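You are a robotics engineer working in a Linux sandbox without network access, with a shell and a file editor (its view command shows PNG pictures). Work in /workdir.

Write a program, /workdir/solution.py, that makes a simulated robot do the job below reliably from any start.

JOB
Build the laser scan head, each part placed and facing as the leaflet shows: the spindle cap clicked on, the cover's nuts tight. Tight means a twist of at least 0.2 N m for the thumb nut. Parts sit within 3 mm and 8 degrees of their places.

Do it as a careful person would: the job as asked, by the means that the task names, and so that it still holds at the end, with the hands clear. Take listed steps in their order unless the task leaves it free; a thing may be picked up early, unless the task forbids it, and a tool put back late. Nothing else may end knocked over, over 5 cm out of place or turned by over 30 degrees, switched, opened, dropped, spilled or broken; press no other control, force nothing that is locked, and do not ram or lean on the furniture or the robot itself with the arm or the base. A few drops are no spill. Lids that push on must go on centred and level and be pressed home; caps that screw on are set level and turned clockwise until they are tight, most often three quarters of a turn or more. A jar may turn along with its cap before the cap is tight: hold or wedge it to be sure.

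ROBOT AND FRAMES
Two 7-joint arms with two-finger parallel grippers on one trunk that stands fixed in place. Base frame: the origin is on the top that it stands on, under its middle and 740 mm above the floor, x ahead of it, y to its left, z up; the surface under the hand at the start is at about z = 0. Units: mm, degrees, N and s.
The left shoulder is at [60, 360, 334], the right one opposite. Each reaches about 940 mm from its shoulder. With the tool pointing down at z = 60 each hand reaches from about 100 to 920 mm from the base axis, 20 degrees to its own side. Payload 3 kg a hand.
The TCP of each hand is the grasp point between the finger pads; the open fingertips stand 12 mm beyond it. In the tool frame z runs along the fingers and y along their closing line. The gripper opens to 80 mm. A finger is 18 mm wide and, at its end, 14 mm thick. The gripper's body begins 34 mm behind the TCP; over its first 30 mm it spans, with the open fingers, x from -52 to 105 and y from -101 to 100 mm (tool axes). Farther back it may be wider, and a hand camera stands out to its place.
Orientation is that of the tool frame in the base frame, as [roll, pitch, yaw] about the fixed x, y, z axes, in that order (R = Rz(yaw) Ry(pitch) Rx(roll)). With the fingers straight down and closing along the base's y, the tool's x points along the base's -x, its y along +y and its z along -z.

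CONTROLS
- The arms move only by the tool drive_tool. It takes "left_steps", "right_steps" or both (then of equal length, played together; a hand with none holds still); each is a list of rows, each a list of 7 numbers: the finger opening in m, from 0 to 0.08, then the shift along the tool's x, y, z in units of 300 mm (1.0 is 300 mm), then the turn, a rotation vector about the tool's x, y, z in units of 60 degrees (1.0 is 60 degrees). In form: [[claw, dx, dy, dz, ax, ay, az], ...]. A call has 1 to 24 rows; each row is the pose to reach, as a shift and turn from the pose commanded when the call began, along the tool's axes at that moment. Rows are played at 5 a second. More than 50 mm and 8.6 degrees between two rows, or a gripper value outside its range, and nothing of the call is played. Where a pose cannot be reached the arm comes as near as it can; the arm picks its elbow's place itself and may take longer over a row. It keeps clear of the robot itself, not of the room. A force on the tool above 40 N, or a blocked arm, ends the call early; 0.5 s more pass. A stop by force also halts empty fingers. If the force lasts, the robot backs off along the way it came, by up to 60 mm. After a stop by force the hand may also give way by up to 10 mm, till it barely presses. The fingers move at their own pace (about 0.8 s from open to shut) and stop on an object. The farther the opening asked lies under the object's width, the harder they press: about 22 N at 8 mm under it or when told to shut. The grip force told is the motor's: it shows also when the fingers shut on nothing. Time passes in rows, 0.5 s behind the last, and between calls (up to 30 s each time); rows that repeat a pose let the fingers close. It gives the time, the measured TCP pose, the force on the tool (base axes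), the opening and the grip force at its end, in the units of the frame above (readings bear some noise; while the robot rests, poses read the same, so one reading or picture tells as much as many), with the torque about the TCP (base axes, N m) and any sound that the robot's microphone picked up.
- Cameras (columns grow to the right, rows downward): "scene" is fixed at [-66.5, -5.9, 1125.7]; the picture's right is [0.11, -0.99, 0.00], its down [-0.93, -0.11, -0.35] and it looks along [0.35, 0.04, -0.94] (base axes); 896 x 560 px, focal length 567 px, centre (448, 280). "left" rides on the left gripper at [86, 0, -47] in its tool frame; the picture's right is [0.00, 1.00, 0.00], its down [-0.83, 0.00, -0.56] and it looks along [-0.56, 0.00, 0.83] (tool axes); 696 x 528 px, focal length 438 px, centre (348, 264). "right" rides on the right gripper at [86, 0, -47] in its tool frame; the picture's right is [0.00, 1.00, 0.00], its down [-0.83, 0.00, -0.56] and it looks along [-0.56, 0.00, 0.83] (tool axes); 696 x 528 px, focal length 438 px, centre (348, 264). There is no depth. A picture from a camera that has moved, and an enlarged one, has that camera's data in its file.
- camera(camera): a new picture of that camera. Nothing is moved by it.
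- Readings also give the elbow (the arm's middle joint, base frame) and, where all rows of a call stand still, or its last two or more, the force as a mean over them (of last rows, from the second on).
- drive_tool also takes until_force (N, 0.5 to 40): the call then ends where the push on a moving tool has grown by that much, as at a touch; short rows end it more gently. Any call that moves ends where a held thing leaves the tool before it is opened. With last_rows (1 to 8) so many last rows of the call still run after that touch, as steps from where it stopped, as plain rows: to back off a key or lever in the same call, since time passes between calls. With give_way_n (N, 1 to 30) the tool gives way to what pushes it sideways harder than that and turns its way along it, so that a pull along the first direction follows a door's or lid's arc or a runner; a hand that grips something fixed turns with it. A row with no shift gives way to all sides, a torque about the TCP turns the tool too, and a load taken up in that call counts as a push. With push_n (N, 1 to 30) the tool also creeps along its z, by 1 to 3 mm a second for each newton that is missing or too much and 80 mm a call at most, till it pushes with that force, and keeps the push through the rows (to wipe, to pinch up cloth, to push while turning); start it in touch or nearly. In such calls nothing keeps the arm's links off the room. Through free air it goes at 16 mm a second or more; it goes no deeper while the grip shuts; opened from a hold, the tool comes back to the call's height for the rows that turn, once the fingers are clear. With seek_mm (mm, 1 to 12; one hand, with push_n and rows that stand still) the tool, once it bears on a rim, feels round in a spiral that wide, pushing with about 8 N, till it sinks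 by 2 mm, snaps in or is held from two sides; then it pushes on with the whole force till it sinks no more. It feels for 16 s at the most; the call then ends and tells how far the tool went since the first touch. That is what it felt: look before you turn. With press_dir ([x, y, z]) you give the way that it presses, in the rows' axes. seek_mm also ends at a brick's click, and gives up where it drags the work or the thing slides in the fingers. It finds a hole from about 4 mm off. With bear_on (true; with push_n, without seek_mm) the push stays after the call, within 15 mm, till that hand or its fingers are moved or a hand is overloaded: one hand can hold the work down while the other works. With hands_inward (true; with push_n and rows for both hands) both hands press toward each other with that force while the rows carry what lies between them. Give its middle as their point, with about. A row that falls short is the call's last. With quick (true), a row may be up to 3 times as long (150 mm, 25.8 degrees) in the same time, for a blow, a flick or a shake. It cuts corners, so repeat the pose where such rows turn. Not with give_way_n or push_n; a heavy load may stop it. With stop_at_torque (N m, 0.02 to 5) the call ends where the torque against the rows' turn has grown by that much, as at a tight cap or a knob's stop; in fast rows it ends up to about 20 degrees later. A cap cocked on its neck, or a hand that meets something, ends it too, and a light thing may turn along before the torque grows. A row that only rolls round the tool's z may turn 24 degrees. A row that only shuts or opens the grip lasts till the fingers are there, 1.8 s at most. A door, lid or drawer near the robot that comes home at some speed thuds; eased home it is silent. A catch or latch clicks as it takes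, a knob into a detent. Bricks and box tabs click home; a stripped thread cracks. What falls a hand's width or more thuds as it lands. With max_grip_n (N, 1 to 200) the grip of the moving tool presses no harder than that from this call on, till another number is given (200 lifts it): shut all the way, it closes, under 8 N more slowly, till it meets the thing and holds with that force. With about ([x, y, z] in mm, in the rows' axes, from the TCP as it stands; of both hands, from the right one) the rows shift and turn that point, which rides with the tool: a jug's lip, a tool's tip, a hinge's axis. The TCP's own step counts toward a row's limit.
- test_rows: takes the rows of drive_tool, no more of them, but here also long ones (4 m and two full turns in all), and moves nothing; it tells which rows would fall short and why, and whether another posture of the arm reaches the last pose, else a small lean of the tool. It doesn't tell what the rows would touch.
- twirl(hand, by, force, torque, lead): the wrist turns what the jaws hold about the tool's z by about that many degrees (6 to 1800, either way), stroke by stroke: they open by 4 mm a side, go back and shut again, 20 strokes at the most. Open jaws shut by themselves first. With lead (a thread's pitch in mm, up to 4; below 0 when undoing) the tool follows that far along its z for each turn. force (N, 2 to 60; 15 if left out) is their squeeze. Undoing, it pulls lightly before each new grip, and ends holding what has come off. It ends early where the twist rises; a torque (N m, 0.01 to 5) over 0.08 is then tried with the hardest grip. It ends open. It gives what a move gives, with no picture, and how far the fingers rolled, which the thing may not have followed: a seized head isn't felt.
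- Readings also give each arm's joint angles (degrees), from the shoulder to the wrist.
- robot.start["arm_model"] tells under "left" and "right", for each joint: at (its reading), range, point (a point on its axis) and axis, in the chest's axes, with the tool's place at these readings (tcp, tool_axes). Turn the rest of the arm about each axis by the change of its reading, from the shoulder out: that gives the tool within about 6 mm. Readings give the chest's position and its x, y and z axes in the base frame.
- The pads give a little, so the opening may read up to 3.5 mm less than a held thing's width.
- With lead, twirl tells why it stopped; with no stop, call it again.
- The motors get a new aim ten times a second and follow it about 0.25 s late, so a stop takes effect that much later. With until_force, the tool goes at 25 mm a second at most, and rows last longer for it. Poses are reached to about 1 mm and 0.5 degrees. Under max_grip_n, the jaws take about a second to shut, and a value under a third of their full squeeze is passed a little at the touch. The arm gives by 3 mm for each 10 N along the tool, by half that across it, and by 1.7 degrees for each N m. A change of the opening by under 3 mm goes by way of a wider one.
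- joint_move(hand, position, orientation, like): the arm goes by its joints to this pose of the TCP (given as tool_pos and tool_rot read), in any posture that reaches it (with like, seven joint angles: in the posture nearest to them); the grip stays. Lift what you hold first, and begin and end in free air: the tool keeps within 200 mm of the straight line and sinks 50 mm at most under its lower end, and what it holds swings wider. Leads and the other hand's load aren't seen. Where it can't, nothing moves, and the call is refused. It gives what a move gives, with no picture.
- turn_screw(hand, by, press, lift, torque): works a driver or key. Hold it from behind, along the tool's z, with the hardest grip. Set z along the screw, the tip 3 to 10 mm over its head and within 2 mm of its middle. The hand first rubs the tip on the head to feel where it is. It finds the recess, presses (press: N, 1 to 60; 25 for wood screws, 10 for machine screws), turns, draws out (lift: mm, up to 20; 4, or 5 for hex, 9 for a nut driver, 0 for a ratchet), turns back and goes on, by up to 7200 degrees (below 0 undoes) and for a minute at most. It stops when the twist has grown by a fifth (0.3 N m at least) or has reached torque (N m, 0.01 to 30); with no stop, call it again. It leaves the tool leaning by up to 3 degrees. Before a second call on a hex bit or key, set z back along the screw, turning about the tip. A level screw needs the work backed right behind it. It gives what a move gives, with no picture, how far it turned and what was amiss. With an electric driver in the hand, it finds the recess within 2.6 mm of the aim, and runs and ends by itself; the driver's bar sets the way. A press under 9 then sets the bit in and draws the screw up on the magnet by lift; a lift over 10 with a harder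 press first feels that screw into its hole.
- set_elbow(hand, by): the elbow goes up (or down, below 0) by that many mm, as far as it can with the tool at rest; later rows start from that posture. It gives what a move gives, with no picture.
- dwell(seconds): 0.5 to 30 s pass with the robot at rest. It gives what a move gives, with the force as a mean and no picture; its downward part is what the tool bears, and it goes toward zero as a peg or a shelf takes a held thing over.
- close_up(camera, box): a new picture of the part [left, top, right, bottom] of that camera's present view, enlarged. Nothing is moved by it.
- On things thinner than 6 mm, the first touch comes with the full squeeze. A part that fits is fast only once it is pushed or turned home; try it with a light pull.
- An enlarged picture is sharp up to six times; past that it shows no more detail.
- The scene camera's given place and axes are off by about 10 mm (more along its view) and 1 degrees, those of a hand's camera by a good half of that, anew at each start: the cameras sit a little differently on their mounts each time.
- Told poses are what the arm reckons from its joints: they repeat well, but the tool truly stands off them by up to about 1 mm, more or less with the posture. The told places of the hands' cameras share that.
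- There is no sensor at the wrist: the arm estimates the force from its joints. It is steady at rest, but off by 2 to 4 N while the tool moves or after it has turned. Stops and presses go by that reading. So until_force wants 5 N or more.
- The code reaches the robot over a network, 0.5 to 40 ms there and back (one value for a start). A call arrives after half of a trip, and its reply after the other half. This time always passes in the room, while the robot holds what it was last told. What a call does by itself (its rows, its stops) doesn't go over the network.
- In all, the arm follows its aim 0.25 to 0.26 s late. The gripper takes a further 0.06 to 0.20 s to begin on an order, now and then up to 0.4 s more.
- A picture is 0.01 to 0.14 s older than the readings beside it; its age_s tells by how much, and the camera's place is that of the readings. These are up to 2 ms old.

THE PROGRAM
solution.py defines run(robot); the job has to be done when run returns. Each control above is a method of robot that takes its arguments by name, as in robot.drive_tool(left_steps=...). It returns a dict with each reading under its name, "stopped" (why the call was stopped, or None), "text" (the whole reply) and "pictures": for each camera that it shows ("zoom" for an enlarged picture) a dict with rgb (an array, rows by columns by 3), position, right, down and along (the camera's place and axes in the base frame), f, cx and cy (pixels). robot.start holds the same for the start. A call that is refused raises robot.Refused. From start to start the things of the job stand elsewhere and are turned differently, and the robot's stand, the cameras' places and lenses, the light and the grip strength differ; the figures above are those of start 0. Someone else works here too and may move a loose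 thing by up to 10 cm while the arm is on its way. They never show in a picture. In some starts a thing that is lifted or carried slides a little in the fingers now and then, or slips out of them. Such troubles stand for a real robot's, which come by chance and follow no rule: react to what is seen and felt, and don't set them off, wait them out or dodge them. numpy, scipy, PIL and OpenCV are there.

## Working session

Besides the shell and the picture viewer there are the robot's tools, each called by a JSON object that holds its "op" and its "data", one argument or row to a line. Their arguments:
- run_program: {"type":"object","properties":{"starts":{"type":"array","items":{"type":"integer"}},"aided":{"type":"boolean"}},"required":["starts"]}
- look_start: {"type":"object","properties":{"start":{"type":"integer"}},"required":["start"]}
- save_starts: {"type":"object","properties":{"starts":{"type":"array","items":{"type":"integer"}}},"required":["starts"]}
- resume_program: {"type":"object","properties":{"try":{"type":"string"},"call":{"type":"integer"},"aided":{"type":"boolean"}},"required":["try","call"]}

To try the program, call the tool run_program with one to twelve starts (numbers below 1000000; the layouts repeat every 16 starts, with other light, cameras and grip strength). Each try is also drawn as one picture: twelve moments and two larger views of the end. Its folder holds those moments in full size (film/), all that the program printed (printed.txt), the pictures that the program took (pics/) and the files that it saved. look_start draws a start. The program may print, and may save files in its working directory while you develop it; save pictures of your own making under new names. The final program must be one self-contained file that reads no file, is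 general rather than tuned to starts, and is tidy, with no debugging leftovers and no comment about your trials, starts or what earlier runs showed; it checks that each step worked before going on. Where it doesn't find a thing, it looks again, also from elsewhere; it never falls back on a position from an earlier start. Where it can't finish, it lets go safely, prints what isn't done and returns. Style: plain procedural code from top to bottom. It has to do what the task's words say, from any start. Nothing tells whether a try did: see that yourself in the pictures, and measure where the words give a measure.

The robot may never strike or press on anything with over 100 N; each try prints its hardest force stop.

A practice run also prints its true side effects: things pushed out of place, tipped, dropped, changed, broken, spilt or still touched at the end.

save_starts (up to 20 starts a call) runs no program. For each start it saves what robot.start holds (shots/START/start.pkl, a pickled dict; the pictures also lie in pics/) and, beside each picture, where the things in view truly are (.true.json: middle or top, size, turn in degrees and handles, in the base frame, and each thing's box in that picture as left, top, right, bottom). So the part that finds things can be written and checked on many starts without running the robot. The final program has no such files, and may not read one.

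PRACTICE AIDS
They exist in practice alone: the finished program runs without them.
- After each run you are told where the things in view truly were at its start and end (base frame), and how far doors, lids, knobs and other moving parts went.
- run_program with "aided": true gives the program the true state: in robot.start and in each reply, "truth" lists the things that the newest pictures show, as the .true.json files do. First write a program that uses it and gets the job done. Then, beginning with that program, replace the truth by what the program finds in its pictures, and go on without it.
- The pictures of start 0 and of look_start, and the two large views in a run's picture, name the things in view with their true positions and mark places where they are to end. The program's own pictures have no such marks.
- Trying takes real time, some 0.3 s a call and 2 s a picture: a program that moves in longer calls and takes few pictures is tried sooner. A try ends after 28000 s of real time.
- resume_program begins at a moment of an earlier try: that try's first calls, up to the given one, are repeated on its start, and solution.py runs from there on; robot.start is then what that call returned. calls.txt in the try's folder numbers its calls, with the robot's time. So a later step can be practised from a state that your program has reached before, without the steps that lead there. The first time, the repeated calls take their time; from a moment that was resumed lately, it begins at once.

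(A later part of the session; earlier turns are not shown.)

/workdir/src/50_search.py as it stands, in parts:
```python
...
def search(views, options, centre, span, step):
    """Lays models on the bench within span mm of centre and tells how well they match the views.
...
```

{"op": "run_program", "data": {
  "starts": [135,136,140,146,150]
}}

```text
start 135: the program ran to its end; ended at 723 s after 472 calls; force stops 0; side effects: none; picture: runs/042_start135/film.png
truly, at the start (base frame, mm): scan head chassis middle [240.0, -13.0, 36.0], turned 8.0 degrees; laser module middle [381.0, 242.0, 21.0], turned 118.0 degrees; collimator lens middle [439.0, 260.0, 21.0], turned -36.0 degrees; slit plate middle [280.0, 256.0, 21.0], turned -13.0 degrees; beam shaper middle [461.0, -38.0, 18.0], turned -56.0 degrees; corner mirror middle [183.0, 254.0, 20.0], turned 59.0 degrees; scan lens middle [426.0, 35.0, 18.0], turned -14.0 degrees; sloped mirror middle [453.0, 118.0, 18.0], turned -172.0 degrees; beam sensor middle [391.0, 140.0, 16.0], turned 62.0 degrees; polygon mirror middle [491.0, -113.0, 7.0], turned -161.0 degrees; clear cover middle [291.0, -389.0, 12.0], turned -51.0 degrees; spindle cap middle [286.0, 142.0, 8.0], turned -164.0 degrees; thumb nut middle [493.0, -375.0, 9.0], turned -116.0 degrees; thumb nut middle [269.0, -189.0, 9.0], turned -125.0 degrees; leaflet middle [671.0, -14.0, 133.0], turned -90.0 degrees
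truly, at the end (base frame, mm): scan head chassis middle [239.0, -11.0, 36.0], turned 8.0 degrees; laser module middle [150.0, 27.0, 35.0], turned 8.0 degrees; collimator lens middle [200.0, 34.0, 35.0], turned 8.0 degrees; slit plate middle [238.0, 39.0, 35.0], turned 8.0 degrees; beam shaper middle [276.0, 44.0, 32.0], turned 8.0 degrees; corner mirror middle [322.0, 50.0, 34.0], turned 8.0 degrees; scan lens middle [256.0, -46.0, 32.0], turned 8.0 degrees; sloped mirror middle [202.0, -52.0, 32.0], turned 8.0 degrees; beam sensor middle [155.0, -73.0, 30.0], turned 8.0 degrees; polygon mirror middle [323.0, -37.0, 39.0], turned -172.0 degrees; clear cover middle [239.0, -11.0, 74.0], turned 8.0 degrees; spindle cap middle [323.0, -36.0, 54.0], turned 174.0 degrees; thumb nut middle [365.0, 6.0, 75.0], turned 76.0 degrees; thumb nut middle [112.0, -28.0, 75.0], turned 8.0 degrees
The scan head is built.

start 136: the program ran to its end; ended at 1052 s after 689 calls; force stops 0; side effects: none; picture: runs/042_start136/film.png
truly, at the start (base frame, mm): scan head chassis middle [291.0, 32.0, 36.0], turned 0.0 degrees; laser module middle [423.0, 174.0, 21.0], turned -40.0 degrees; collimator lens middle [322.0, 425.0, 21.0], turned -151.0 degrees; slit plate middle [409.0, 297.0, 21.0], turned 142.0 degrees; beam shaper middle [176.0, 211.0, 18.0], turned -103.0 degrees; corner mirror middle [487.0, 241.0, 20.0], turned 126.0 degrees; scan lens middle [342.0, 261.0, 18.0], turned 65.0 degrees; sloped mirror middle [350.0, 551.0, 18.0], turned -16.0 degrees; beam sensor middle [229.0, 365.0, 16.0], turned 20.0 degrees; polygon mirror middle [535.0, 379.0, 7.0], turned -81.0 degrees; clear cover middle [241.0, -286.0, 12.0], turned -82.0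 degrees; spindle cap middle [158.0, 444.0, 8.0], turned 163.0 degrees; thumb nut middle [481.0, 46.0, 9.0], turned -106.0 degrees; thumb nut middle [388.0, -156.0, 9.0], turned 78.0 degrees; leaflet middle [646.0, 118.0, 133.0], turned -86.0 degrees
truly, at the end (base frame, mm): scan head chassis middle [289.0, 31.0, 36.0], turned 0.0 degrees; laser module middle [206.0, 80.0, 35.0], turned 0.0 degrees; collimator lens middle [257.0, 81.0, 35.0], turned -180.0 degrees; slit plate middle [295.0, 81.0, 35.0], turned -180.0 degrees; beam shaper middle [333.0, 81.0, 32.0], turned -180.0 degrees; corner mirror middle [379.0, 82.0, 34.0], turned 0.0 degrees; scan lens middle [302.0, -4.0, 32.0], turned 1.0 degrees; sloped mirror middle [247.0, -5.0, 32.0], turned 1.0 degrees; beam sensor middle [198.0, -20.0, 30.0], turned 0.0 degrees; polygon mirror middle [369.0, -4.0, 39.0], turned -119.0 degrees; clear cover middle [290.0, 31.0, 74.0], turned 0.0 degrees; spindle cap middle [370.0, -4.0, 54.0], turned 165.0 degrees; thumb nut middle [161.0, 30.0, 75.0], turned 108.0 degrees; thumb nut middle [417.0, 32.0, 75.0], turned -106.0 degrees
The scan head is built.

start 140: the program ran to its end; ended at 838 s after 519 calls; force stops 0; side effects: none; picture: runs/042_start140/film.png
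truly, at the start (base frame, mm): scan head chassis middle [298.0, -54.0, 36.0], turned -87.0 degrees; laser module middle [386.0, 141.0, 21.0], turned -16.0 degrees; collimator lens middle [309.0, 224.0, 21.0], turned 90.0 degrees; slit plate middle [410.0, 366.0, 21.0], turned -143.0 degrees; beam shaper middle [222.0, 399.0, 18.0], turned 85.0 degrees; corner mirror middle [456.0, 362.0, 20.0], turned -178.0 degrees; scan lens middle [266.0, 156.0, 18.0], turned -14.0 degrees; sloped mirror middle [211.0, 173.0, 18.0], turned -20.0 degrees; beam sensor middle [118.0, 85.0, 16.0], turned -8.0 degrees; polygon mirror middle [328.0, 311.0, 7.0], turned -16.0 degrees; clear cover middle [285.0, -381.0, 12.0], turned -80.0 degrees; spindle cap middle [459.0, 86.0, 8.0], turned -165.0 degrees; thumb nut middle [468.0, -381.0, 9.0], turned -47.0 degrees; thumb nut middle [92.0, -49.0, 9.0], turned -179.0 degrees; leaflet middle [590.0, -3.0, 133.0], turned -91.0 degrees
truly, at the end (base frame, mm): scan head chassis middle [297.0, -54.0, 36.0], turned -86.0 degrees; laser module middle [341.0, 32.0, 35.0], turned -86.0 degrees; collimator lens middle [344.0, -19.0, 35.0], turned 94.0 degrees; slit plate middle [347.0, -57.0, 35.0], turned 94.0 degrees; beam shaper middle [349.0, -95.0, 32.0], turned -86.0 degrees; corner mirror middle [352.0, -141.0, 34.0], turned -86.0 degrees; scan lens middle [261.0, -68.0, 32.0], turned 94.0 degrees; sloped mirror middle [258.0, -15.0, 32.0], turned -86.0 degrees; beam sensor middle [241.0, 33.0, 30.0], turned -86.0 degrees; polygon mirror middle [266.0, -136.0, 39.0], turned 34.0 degrees; clear cover middle [296.0, -55.0, 74.0], turned -86.0 degrees; spindle cap middle [266.0, -136.0, 54.0], turned -168.0 degrees; thumb nut middle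 [305.0, -182.0, 75.0], turned -27.0 degrees; thumb nut middle [289.0, 74.0, 75.0], turned 58.0 degrees
The scan head is built.

start 146: the program ran to its end; ended at 989 s after 661 calls; force stops 0; side effects: none; picture: runs/042_start146/film.png
truly, at the start (base frame, mm): scan head chassis middle [275.0, -46.0, 36.0], turned 8.0 degrees; laser module middle [341.0, 439.0, 21.0], turned -67.0 degrees; collimator lens middle [471.0, 5.0, 21.0], turned -27.0 degrees; slit plate middle [329.0, 109.0, 21.0], turned 87.0 degrees; beam shaper middle [119.0, 93.0, 18.0], turned -57.0 degrees; corner mirror middle [547.0, 260.0, 20.0], turned -137.0 degrees; scan lens middle [436.0, 240.0, 18.0], turned -159.0 degrees; sloped mirror middle [247.0, 127.0, 18.0], turned -156.0 degrees; beam sensor middle [69.0, 142.0, 16.0], turned 85.0 degrees; polygon mirror middle [400.0, 161.0, 7.0], turned -15.0 degrees; clear cover middle [297.0, -364.0, 12.0], turned 151.0 degrees; spindle cap middle [186.0, 188.0, 8.0], turned 152.0 degrees; thumb nut middle [591.0, -367.0, 9.0], turned -6.0 degrees; thumb nut middle [538.0, -358.0, 9.0], turned 77.0 degrees; leaflet middle [622.0, -97.0, 133.0], turned -88.0 degrees
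truly, at the end (base frame, mm): scan head chassis middle [275.0, -46.0, 36.0], turned 8.0 degrees; laser module middle [186.0, -9.0, 35.0], turned 8.0 degrees; collimator lens middle [236.0, -1.0, 35.0], turned 8.0 degrees; slit plate middle [273.0, 4.0, 35.0], turned 8.0 degrees; beam shaper middle [311.0, 10.0, 32.0], turned -171.0 degrees; corner mirror middle [357.0, 16.0, 34.0], turned 8.0 degrees; scan lens middle [292.0, -80.0, 32.0], turned -172.0 degrees; sloped mirror middle [238.0, -87.0, 32.0], turned 8.0 degrees; beam sensor middle [192.0, -109.0, 30.0], turned 8.0 degrees; polygon mirror middle [359.0, -70.0, 39.0], turned -52.0 degrees; clear cover middle [275.0, -46.0, 74.0], turned -172.0 degrees; spindle cap middle [359.0, -70.0, 54.0], turned 110.0 degrees; thumb nut middle [148.0, -64.0, 75.0], turned -147.0 degrees; thumb nut middle [401.0, -28.0, 75.0], turned -129.0 degrees
The scan head is built.

start 150: the program ran to its end; ended at 841 s after 542 calls; force stops 0; side effects: none; picture: runs/042_start150/film.png
truly, at the start (base frame, mm): scan head chassis middle [228.0, 10.0, 36.0], turned 0.0 degrees; laser module middle [105.0, 248.0, 21.0], turned 23.0 degrees; collimator lens middle [455.0, 88.0, 21.0], turned -122.0 degrees; slit plate middle [159.0, 179.0, 21.0], turned 154.0 degrees; beam shaper middle [229.0, 319.0, 18.0], turned 169.0 degrees; corner mirror middle [311.0, 176.0, 20.0], turned 67.0 degrees; scan lens middle [509.0, 30.0, 18.0], turned 23.0 degrees; sloped mirror middle [446.0, 167.0, 18.0], turned 0.0 degrees; beam sensor middle [364.0, 197.0, 16.0], turned -43.0 degrees; polygon mirror middle [375.0, 263.0, 7.0], turned -165.0 degrees; clear cover middle [316.0, -384.0, 12.0], turned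 -115.0 degrees; spindle cap middle [208.0, 201.0, 8.0], turned 26.0 degrees; thumb nut middle [527.0, -120.0, 9.0], turned -33.0 degrees; thumb nut middle [486.0, -351.0, 9.0], turned 74.0 degrees; leaflet middle [662.0, -77.0, 133.0], turned -89.0 degrees
truly, at the end (base frame, mm): scan head chassis middle [227.0, 11.0, 36.0], turned 0.0 degrees; laser module middle [144.0, 61.0, 35.0], turned 0.0 degrees; collimator lens middle [196.0, 61.0, 35.0], turned 180.0 degrees; slit plate middle [234.0, 61.0, 35.0], turned 180.0 degrees; beam shaper middle [272.0, 60.0, 32.0], turned 180.0 degrees; corner mirror middle [318.0, 60.0, 34.0], turned 0.0 degrees; scan lens middle [239.0, -26.0, 32.0], turned 0.0 degrees; sloped mirror middle [185.0, -25.0, 32.0], turned 0.0 degrees; beam sensor middle [136.0, -39.0, 30.0], turned 0.0 degrees; polygon mirror middle [307.0, -26.0, 39.0], turned 180.0 degrees; clear cover middle [227.0, 10.0, 74.0], turned -180.0 degrees; spindle cap middle [307.0, -26.0, 54.0], turned -28.0 degrees; thumb nut middle [99.0, 11.0, 75.0], turned -64.0 degrees; thumb nut middle [355.0, 10.0, 75.0], turned -112.0 degrees
The scan head is built.
```

```bash
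cd /workdir && cmp solution.py solution_final_v1.py && echo "final in place"; python - <<'E'
import glob,re
for d in sorted(glob.glob('runs/035_*')+glob.glob('runs/036_*')+glob.glob('runs/042_*')):
    try: L=[l.split() for l in open(d+'/calls.txt')]
    except: continue
    if len(L)<100: continue
    s=''.join({'drive_tool':'d','joint_move':'j','camera':'c','close_up':'Z','test_rows':'t'}.get(l[3],'?') for l in L)
    first=s.index('t')
    out=[]
    for m in re.finditer(r'Z[Zjd]*Z',s[first:]):
        a=first+m.start(); k=s.rfind('t',0,a)
        out.append(f"{a+1}({L[a][1]}s) after {s[k:a]}")
    print(d[5:],len(L),'|',' ; '.join(out))
E
```

```text
final in place
035_start121 521 | 234(351.1s) after tcdcddjj ; 365(510.2s) after tdjjc ; 371(512.3s) after tdjjcZZZZdc ; 380(518.2s) after tdjjcZZZZdcZZZZddddc
035_start122 508 | 182(280.8s) after tcdcddjj ; 356(503.9s) after tdjjc ; 362(506.7s) after tdjjcZZZZdc ; 371(513.3s) after tdjjcZZZZdcZZZZddddc
035_start123 461 | 303(442.3s) after tdjc ; 309(444.2s) after tdjcZZZZdc ; 318(450.3s) after tdjcZZZZdcZZZZddddc
035_start125 473 | 
035_start126 497 | 321(481.2s) after tdjc ; 327(483.2s) after tdjcZZZZdc ; 336(488.8s) after tdjcZZZZdcZZZZddddc
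036_start127 499 | 340(499.4s) after tdjjc ; 346(501.8s) after tdjjcZZZZdc ; 355(509.6s) after tdjjcZZZZdcZZZZddddc
036_start128 552 | 436(680.1s) after tcdcddddddjjdj
036_start129 507 | 329(467.8s) after tdjjc ; 335(469.7s) after tdjjcZZZZdc ; 344(475.6s) after tdjjcZZZZdcZZZZddddc
036_start131 867 | 91(140.4s) after tcdcdddddj ; 242(325.9s) after tcdddjj ; 311(411.9s) after tcdddddj ; 432(550.9s) after tcdcddddjdjj ; 512(657.6s) after tcddddjjjj ; 552(701.8s) after tcdddddj ; 584(735.0s) after tcdcddddjdj ; 656(833.1s) after tcdddddj
036_start132 474 | 317(432.3s) after tdjjc ; 323(434.4s) after tdjjcZZZZdc ; 332(440.5s) after tdjjcZZZZdcZZZZddddc
036_start133 567 | 73(116.6s) after tcdcddddjj ; 145(212.7s) after tcddddjjjj
042_start135 472 | 308(441.0s) after tdjjc ; 314(443.0s) after tdjjcZZZZdc ; 323(448.7s) after tdjjcZZZZdcZZZZddddc
042_start136 689 | 134(214.9s) after tcdcddddjjjdj ; 206(311.2s) after tcdddddj ; 445(645.4s) after tcdcdjjdj ; 516(732.9s) after tdjc ; 522(734.8s) after tdjcZZZZdc ; 531(741.9s) after tdjcZZZZdcZZZZddddc
042_start140 519 | 328(478.2s) after tdjjc ; 334(480.3s) after tdjjcZZZZdc ; 343(486.0s) after tdjjcZZZZdcZZZZddddc
042_start146 661 | 99(167.1s) after tcdcdddddjj ; 169(253.2s) after tcdddddj ; 313(435.8s) after tcdcddjj ; 491(670.2s) after tdjc ; 497(672.3s) after tdjcZZZZdc ; 506(678.5s) after tdjcZZZZdcZZZZddddc
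042_start150 542 | 80(147.5s) after tcddddjjjj ; 332(481.9s) after tdjjc ; 338(483.9s) after tdjjcZZZZdc ; 347(490.4s) after tdjjcZZZZdcZZZZddddc
```

```bash
cd /workdir && for f in come_down pick holds_as_meant carry put_back; do awk -v f="def $f(" 'index($0,f)==1{p=1;print;next} p&&/^def |^# ---/{exit} p' solution.py; done; ls runs/042_start146/pics | grep png | sed -n 20,60p | tr '\n' ' '; cat runs/042_start146/pics/060_*.json | head -c 600
```

```text
def come_down(cell, plan):
    """Brings the open fingers to their place at a part, which is looked for anew on the way. Tells whether they are there."""
    name, hand, grip, things = plan["name"], plan["hand"], plan["grip"], cell["things"]
    planned = things[name] @ grip
    hovering = shift(*plan["back"]) @ planned
    park(cell, other(hand))
    set_fingers(cell, hand, plan["opening"])
    if not (travel(cell, hand, plan["posture"], hovering) and can_glide(cell, hand, planned)):
        cell["refused"].append((hand, planned))
        return False
    for share in (0.55, 0):
        things[name] = find_again(cell, take_view(cell, hand), name, things[name])
        if things[name] is None or max(gap(things[name] @ grip, planned)) > 8:
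            break
        if glide(cell, hand, shift(*share * plan["back"]) @ things[name] @ grip, 15, until_force=12)["stopped"]:
            cell["refused"].append((hand, planned))
            break
    else:
        return True
    if things[name] is None:
        del things[name]
        cell["refused"].append((hand, planned))
    glide(cell, hand, hovering)
    return False


def pick(cell, plan):
    """Takes a part off the bench as planned. Tells whether the hand has it."""
    name, hand = plan["name"], plan["hand"]
    if not come_down(cell, plan):
        return False
    set_fingers(cell, hand, 0)
    tool = tool_pose(cell, hand)
    hold = inverse(tool) @ cell["things"].pop(name)
    off = hold @ plan["grip"]
    cell["held"][hand] = (name, nudge((0, -off[1, 3], 0, *-turn_vector(off) * (1, 0, 1))) @ hold)
    cell["widths"][hand] = plan["width"] - 0.7
    snagged = glide(cell, hand, shift(*8 * unit(plan["way"][0])) @ tool, 2.5, until_force=12)["stopped"]
    if snagged or not holds_as_meant(cell, hand):
        glide(cell, hand, tool, until_force=12)
        set_fingers(cell, hand, plan["opening"])
        cell["held"][hand] = None
    for target in shifted(tool, plan["way"]):
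        glide(cell, hand, target)
    return holds(cell, hand)


def holds_as_meant(cell, hand):
    """Tells whether the fingers have their part across the width by which it was to be taken."""
    return holds(cell, hand) and abs(grip_width(cell, hand) - cell["widths"][hand]) <= 3.5


def carry(cell, hand, goals):
    """Carries the held part to above the easiest of these poses. Returns that pose or None."""
    name, hold = cell["held"][hand]
    park(cell, other(hand))
    scene, opening = surroundings(cell), grip_width(cell, hand) + LOOSEN_BY
    stances = [(*stance(cell, hand, scene, way_down(name, goal @ inverse(hold)), opening, 0.7), goal) for goal in goals]
    stances = sorted((option for option in stances if np.isfinite(option[0])), key=lambda option: option[0])
    cell["refused"] += [(hand, goal @ inverse(hold)) for goal in goals if not stances]
    for _, posture, goal in stances[:3]:
        arrived = travel(cell, hand, posture, shift(*UP) @ goal @ inverse(hold))
        if not holds(cell, hand):
            return None
        if arrived and can_glide(cell, hand, goal @ inverse(hold)):
            return goal
        cell["refused"].append((hand, goal @ inverse(hold)))
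    return None


def put_back(cell, hand, origin):
    """Frees the hand of a part that could not be seated: it goes back to where it came from, to a free spot, or straight down."""
    name = cell["held"][hand][0]
    glide(cell, hand, shift(z=max(0, 170 - tool_pose(cell, hand)[2, 3])) @ tool_pose(cell, hand))
    rest = lying(kind_of(name), origin) if tilt_of(origin) > 35 else np.eye(4)
    places = [[goal @ rest for goal in spot] for spot in free_spots(cell, name, origin[:3, 3])]
    for goals in [[origin]] * rests_on_bench(kind_of(name), origin) + places:
        if holds(cell, hand):
            set_down(cell, hand, goals)
    if holds(cell, hand):
        lay_down(cell, hand)


030_zoom.png 031_zoom.png 032_zoom.png 033_zoom.png 035_zoom.png 036_zoom.png 037_zoom.png 038_zoom.png 041_left.png 043_left.png 046_left.png 048_left.png 051_left.png 057_right.png 059_right.png 062_right.png 064_right.png 067_right.png 076_left.png 078_left.png 088_left.png 090_left.png 096_left.png 105_right.png 108_right.png 117_zoom.png 118_zoom.png 119_zoom.png 120_zoom.png 123_zoom.png 124_zoom.png 125_zoom.png 126_zoom.png 130_zoom.png 131_zoom.png 132_zoom.png 133_zoom.png 135_zoom.png 136_zoom.png 137_zoom.png 138_zoom.png cat: 'runs/042_start146/pics/060_*.json': No such file or directory
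```

```bash
cd /workdir && python - <<'E'
import glob,re,os,json
from PIL import Image, ImageDraw
ev={'035_start121':[234],'035_start122':[182],'036_start128':[436],'036_start133':[73,145],'042_start136':[134,206,445],'042_start146':[99,169,313],'042_start150':[80]}
rows=[]
for run,cs in ev.items():
    L=[l.split() for l in open(f'runs/{run}/calls.txt')]
    pc=[int(l[0]) for l in L if l[3] in('camera','close_up')]
    ps=sorted((f for f in glob.glob(f'runs/{run}/pics/*.png') if not os.path.basename(f).startswith('000')),key=lambda f:int(os.path.basename(f).split('_')[0]))
    print(run,len(pc),len(ps))
    m=dict(zip(pc,ps)); cams=[int(l[0]) for l in L if l[3]=='camera']
    for c in cs:
        before=[k for k in cams if k<c][-2:]; after=[k for k in cams if k>c][:2]
        rows.append((run,c,[(k,m[k]) for k in before+after]))
for part,sub in enumerate((rows[:6],rows[6:])):
    W=Image.new('RGB',(4*348,264*len(sub)))
    for r,(run,c,fs) in enumerate(sub):
        for i,(k,f) in enumerate(fs):
            im=Image.open(f).convert('RGB').resize((348,264)); ImageDraw.Draw(im).text((4,4),f'{run[9:]} search@{c} call {k}',fill=(0,255,255)); W.paste(im,(i*348,r*264))
    W.save(f'/tmp/ev{part}.png')
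E
```

```text
035_start121 156 156
035_start122 145 145
036_start128 144 144
036_start133 163 163
042_start136 223 223
042_start146 215 215
042_start150 130 130
```

View /tmp/ev0.png

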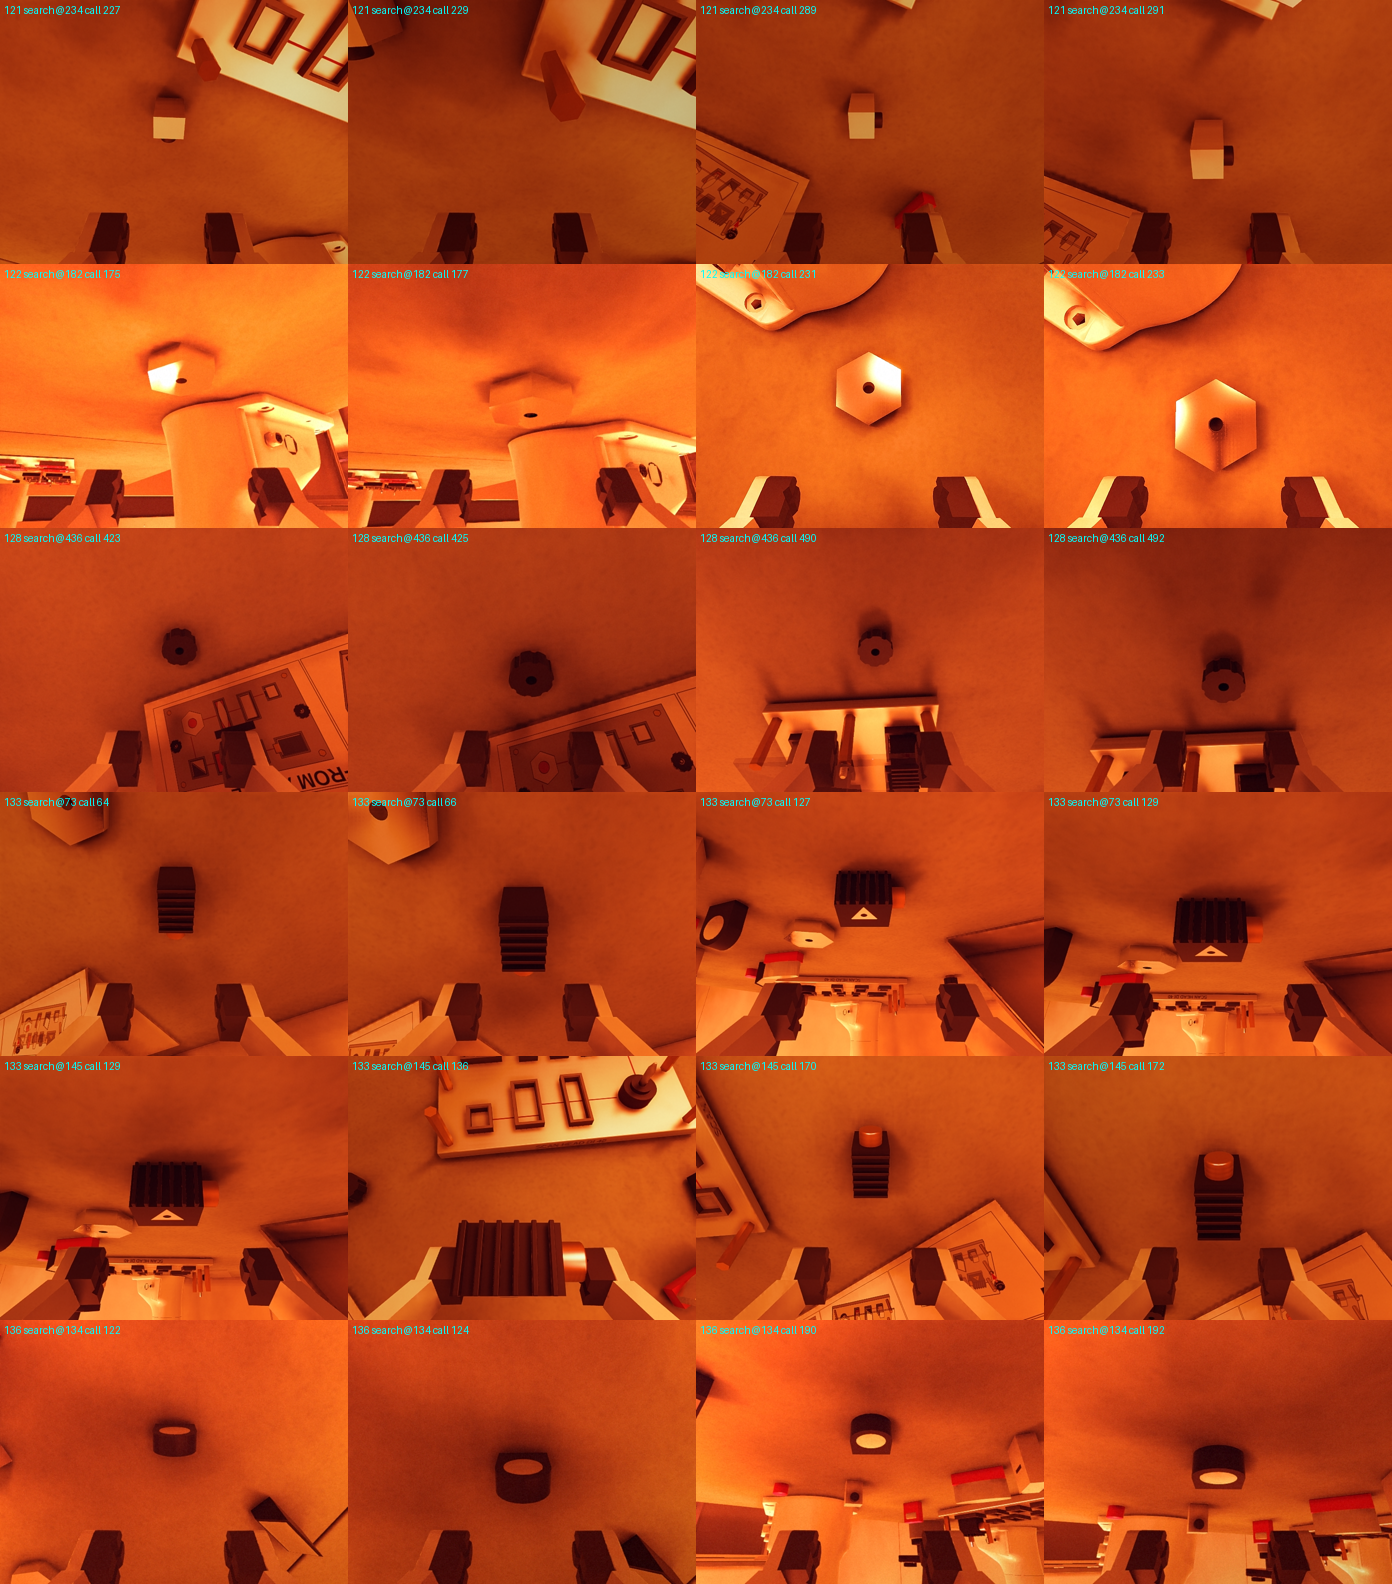

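View /tmp/ev1.png

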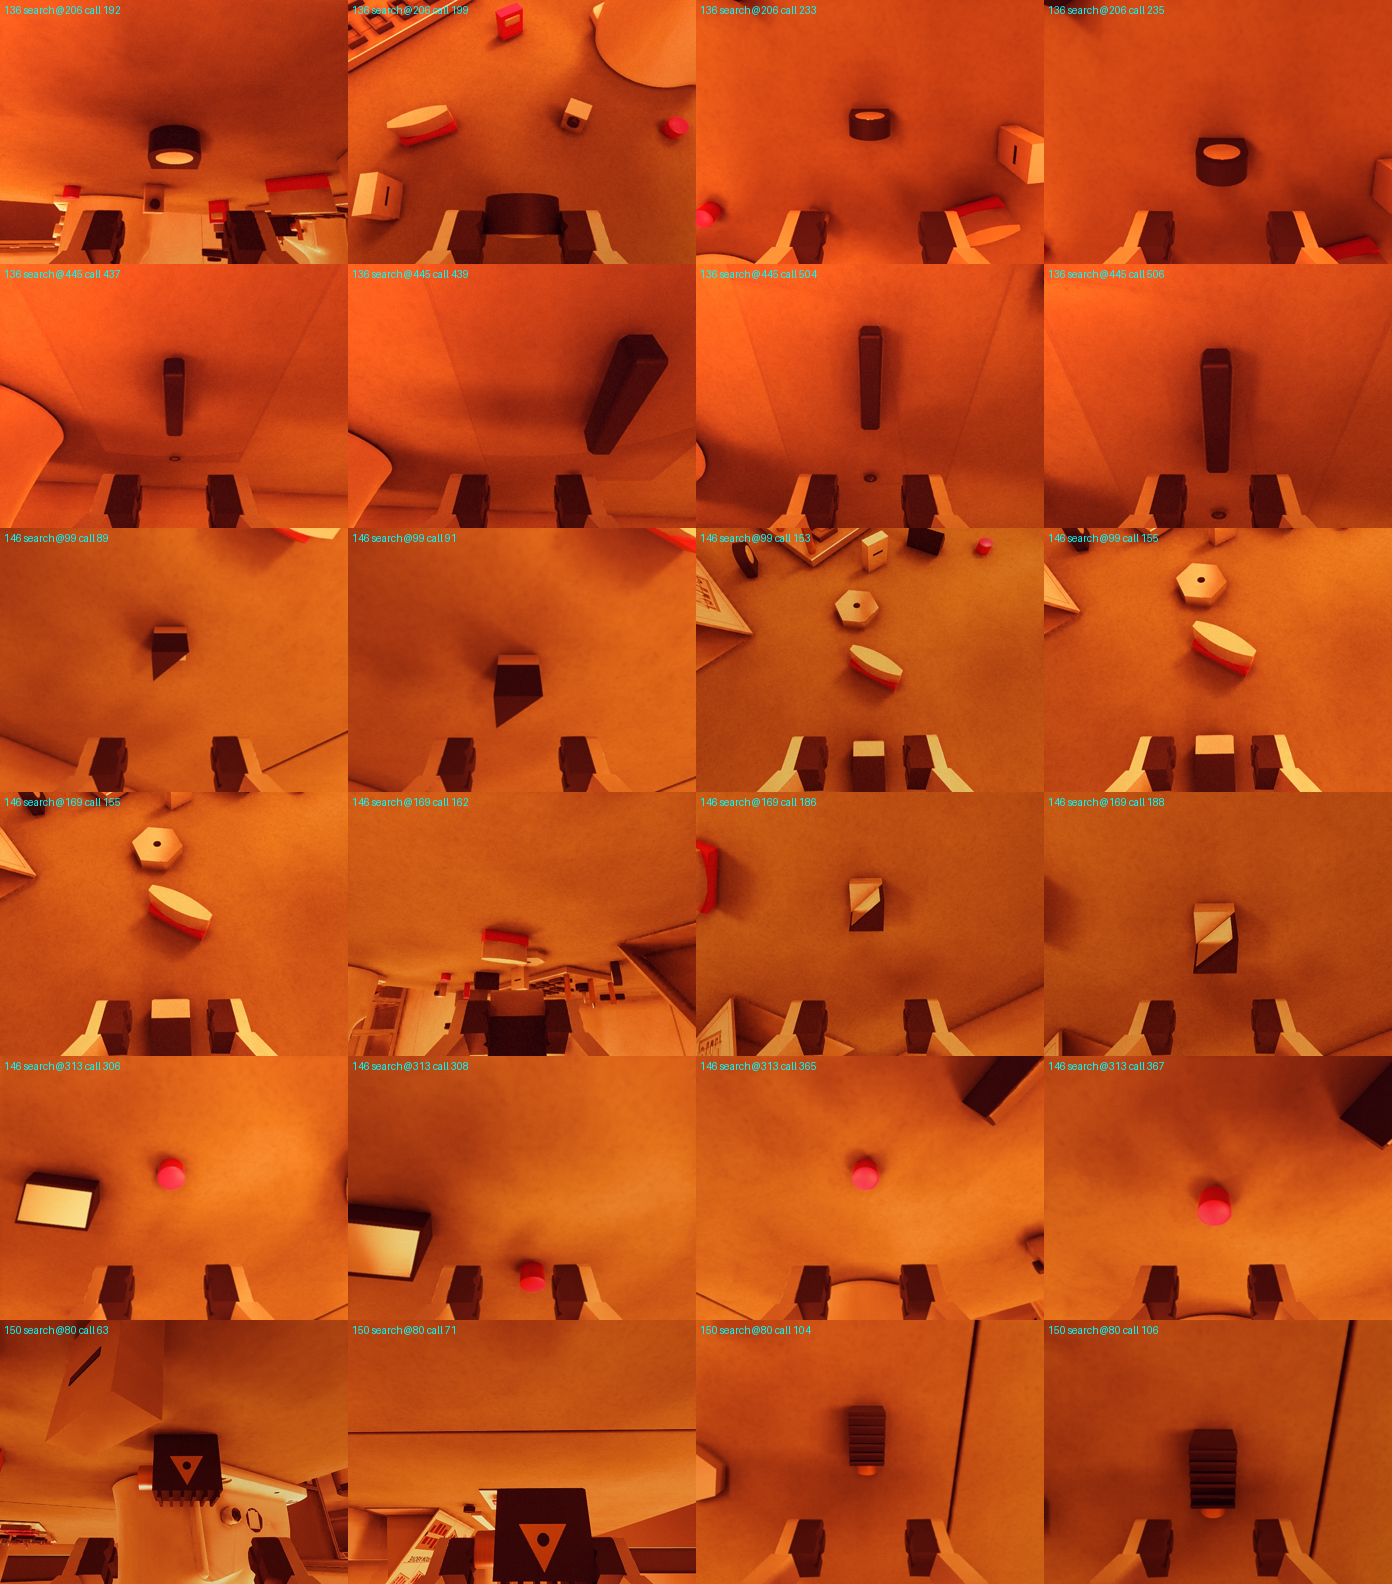

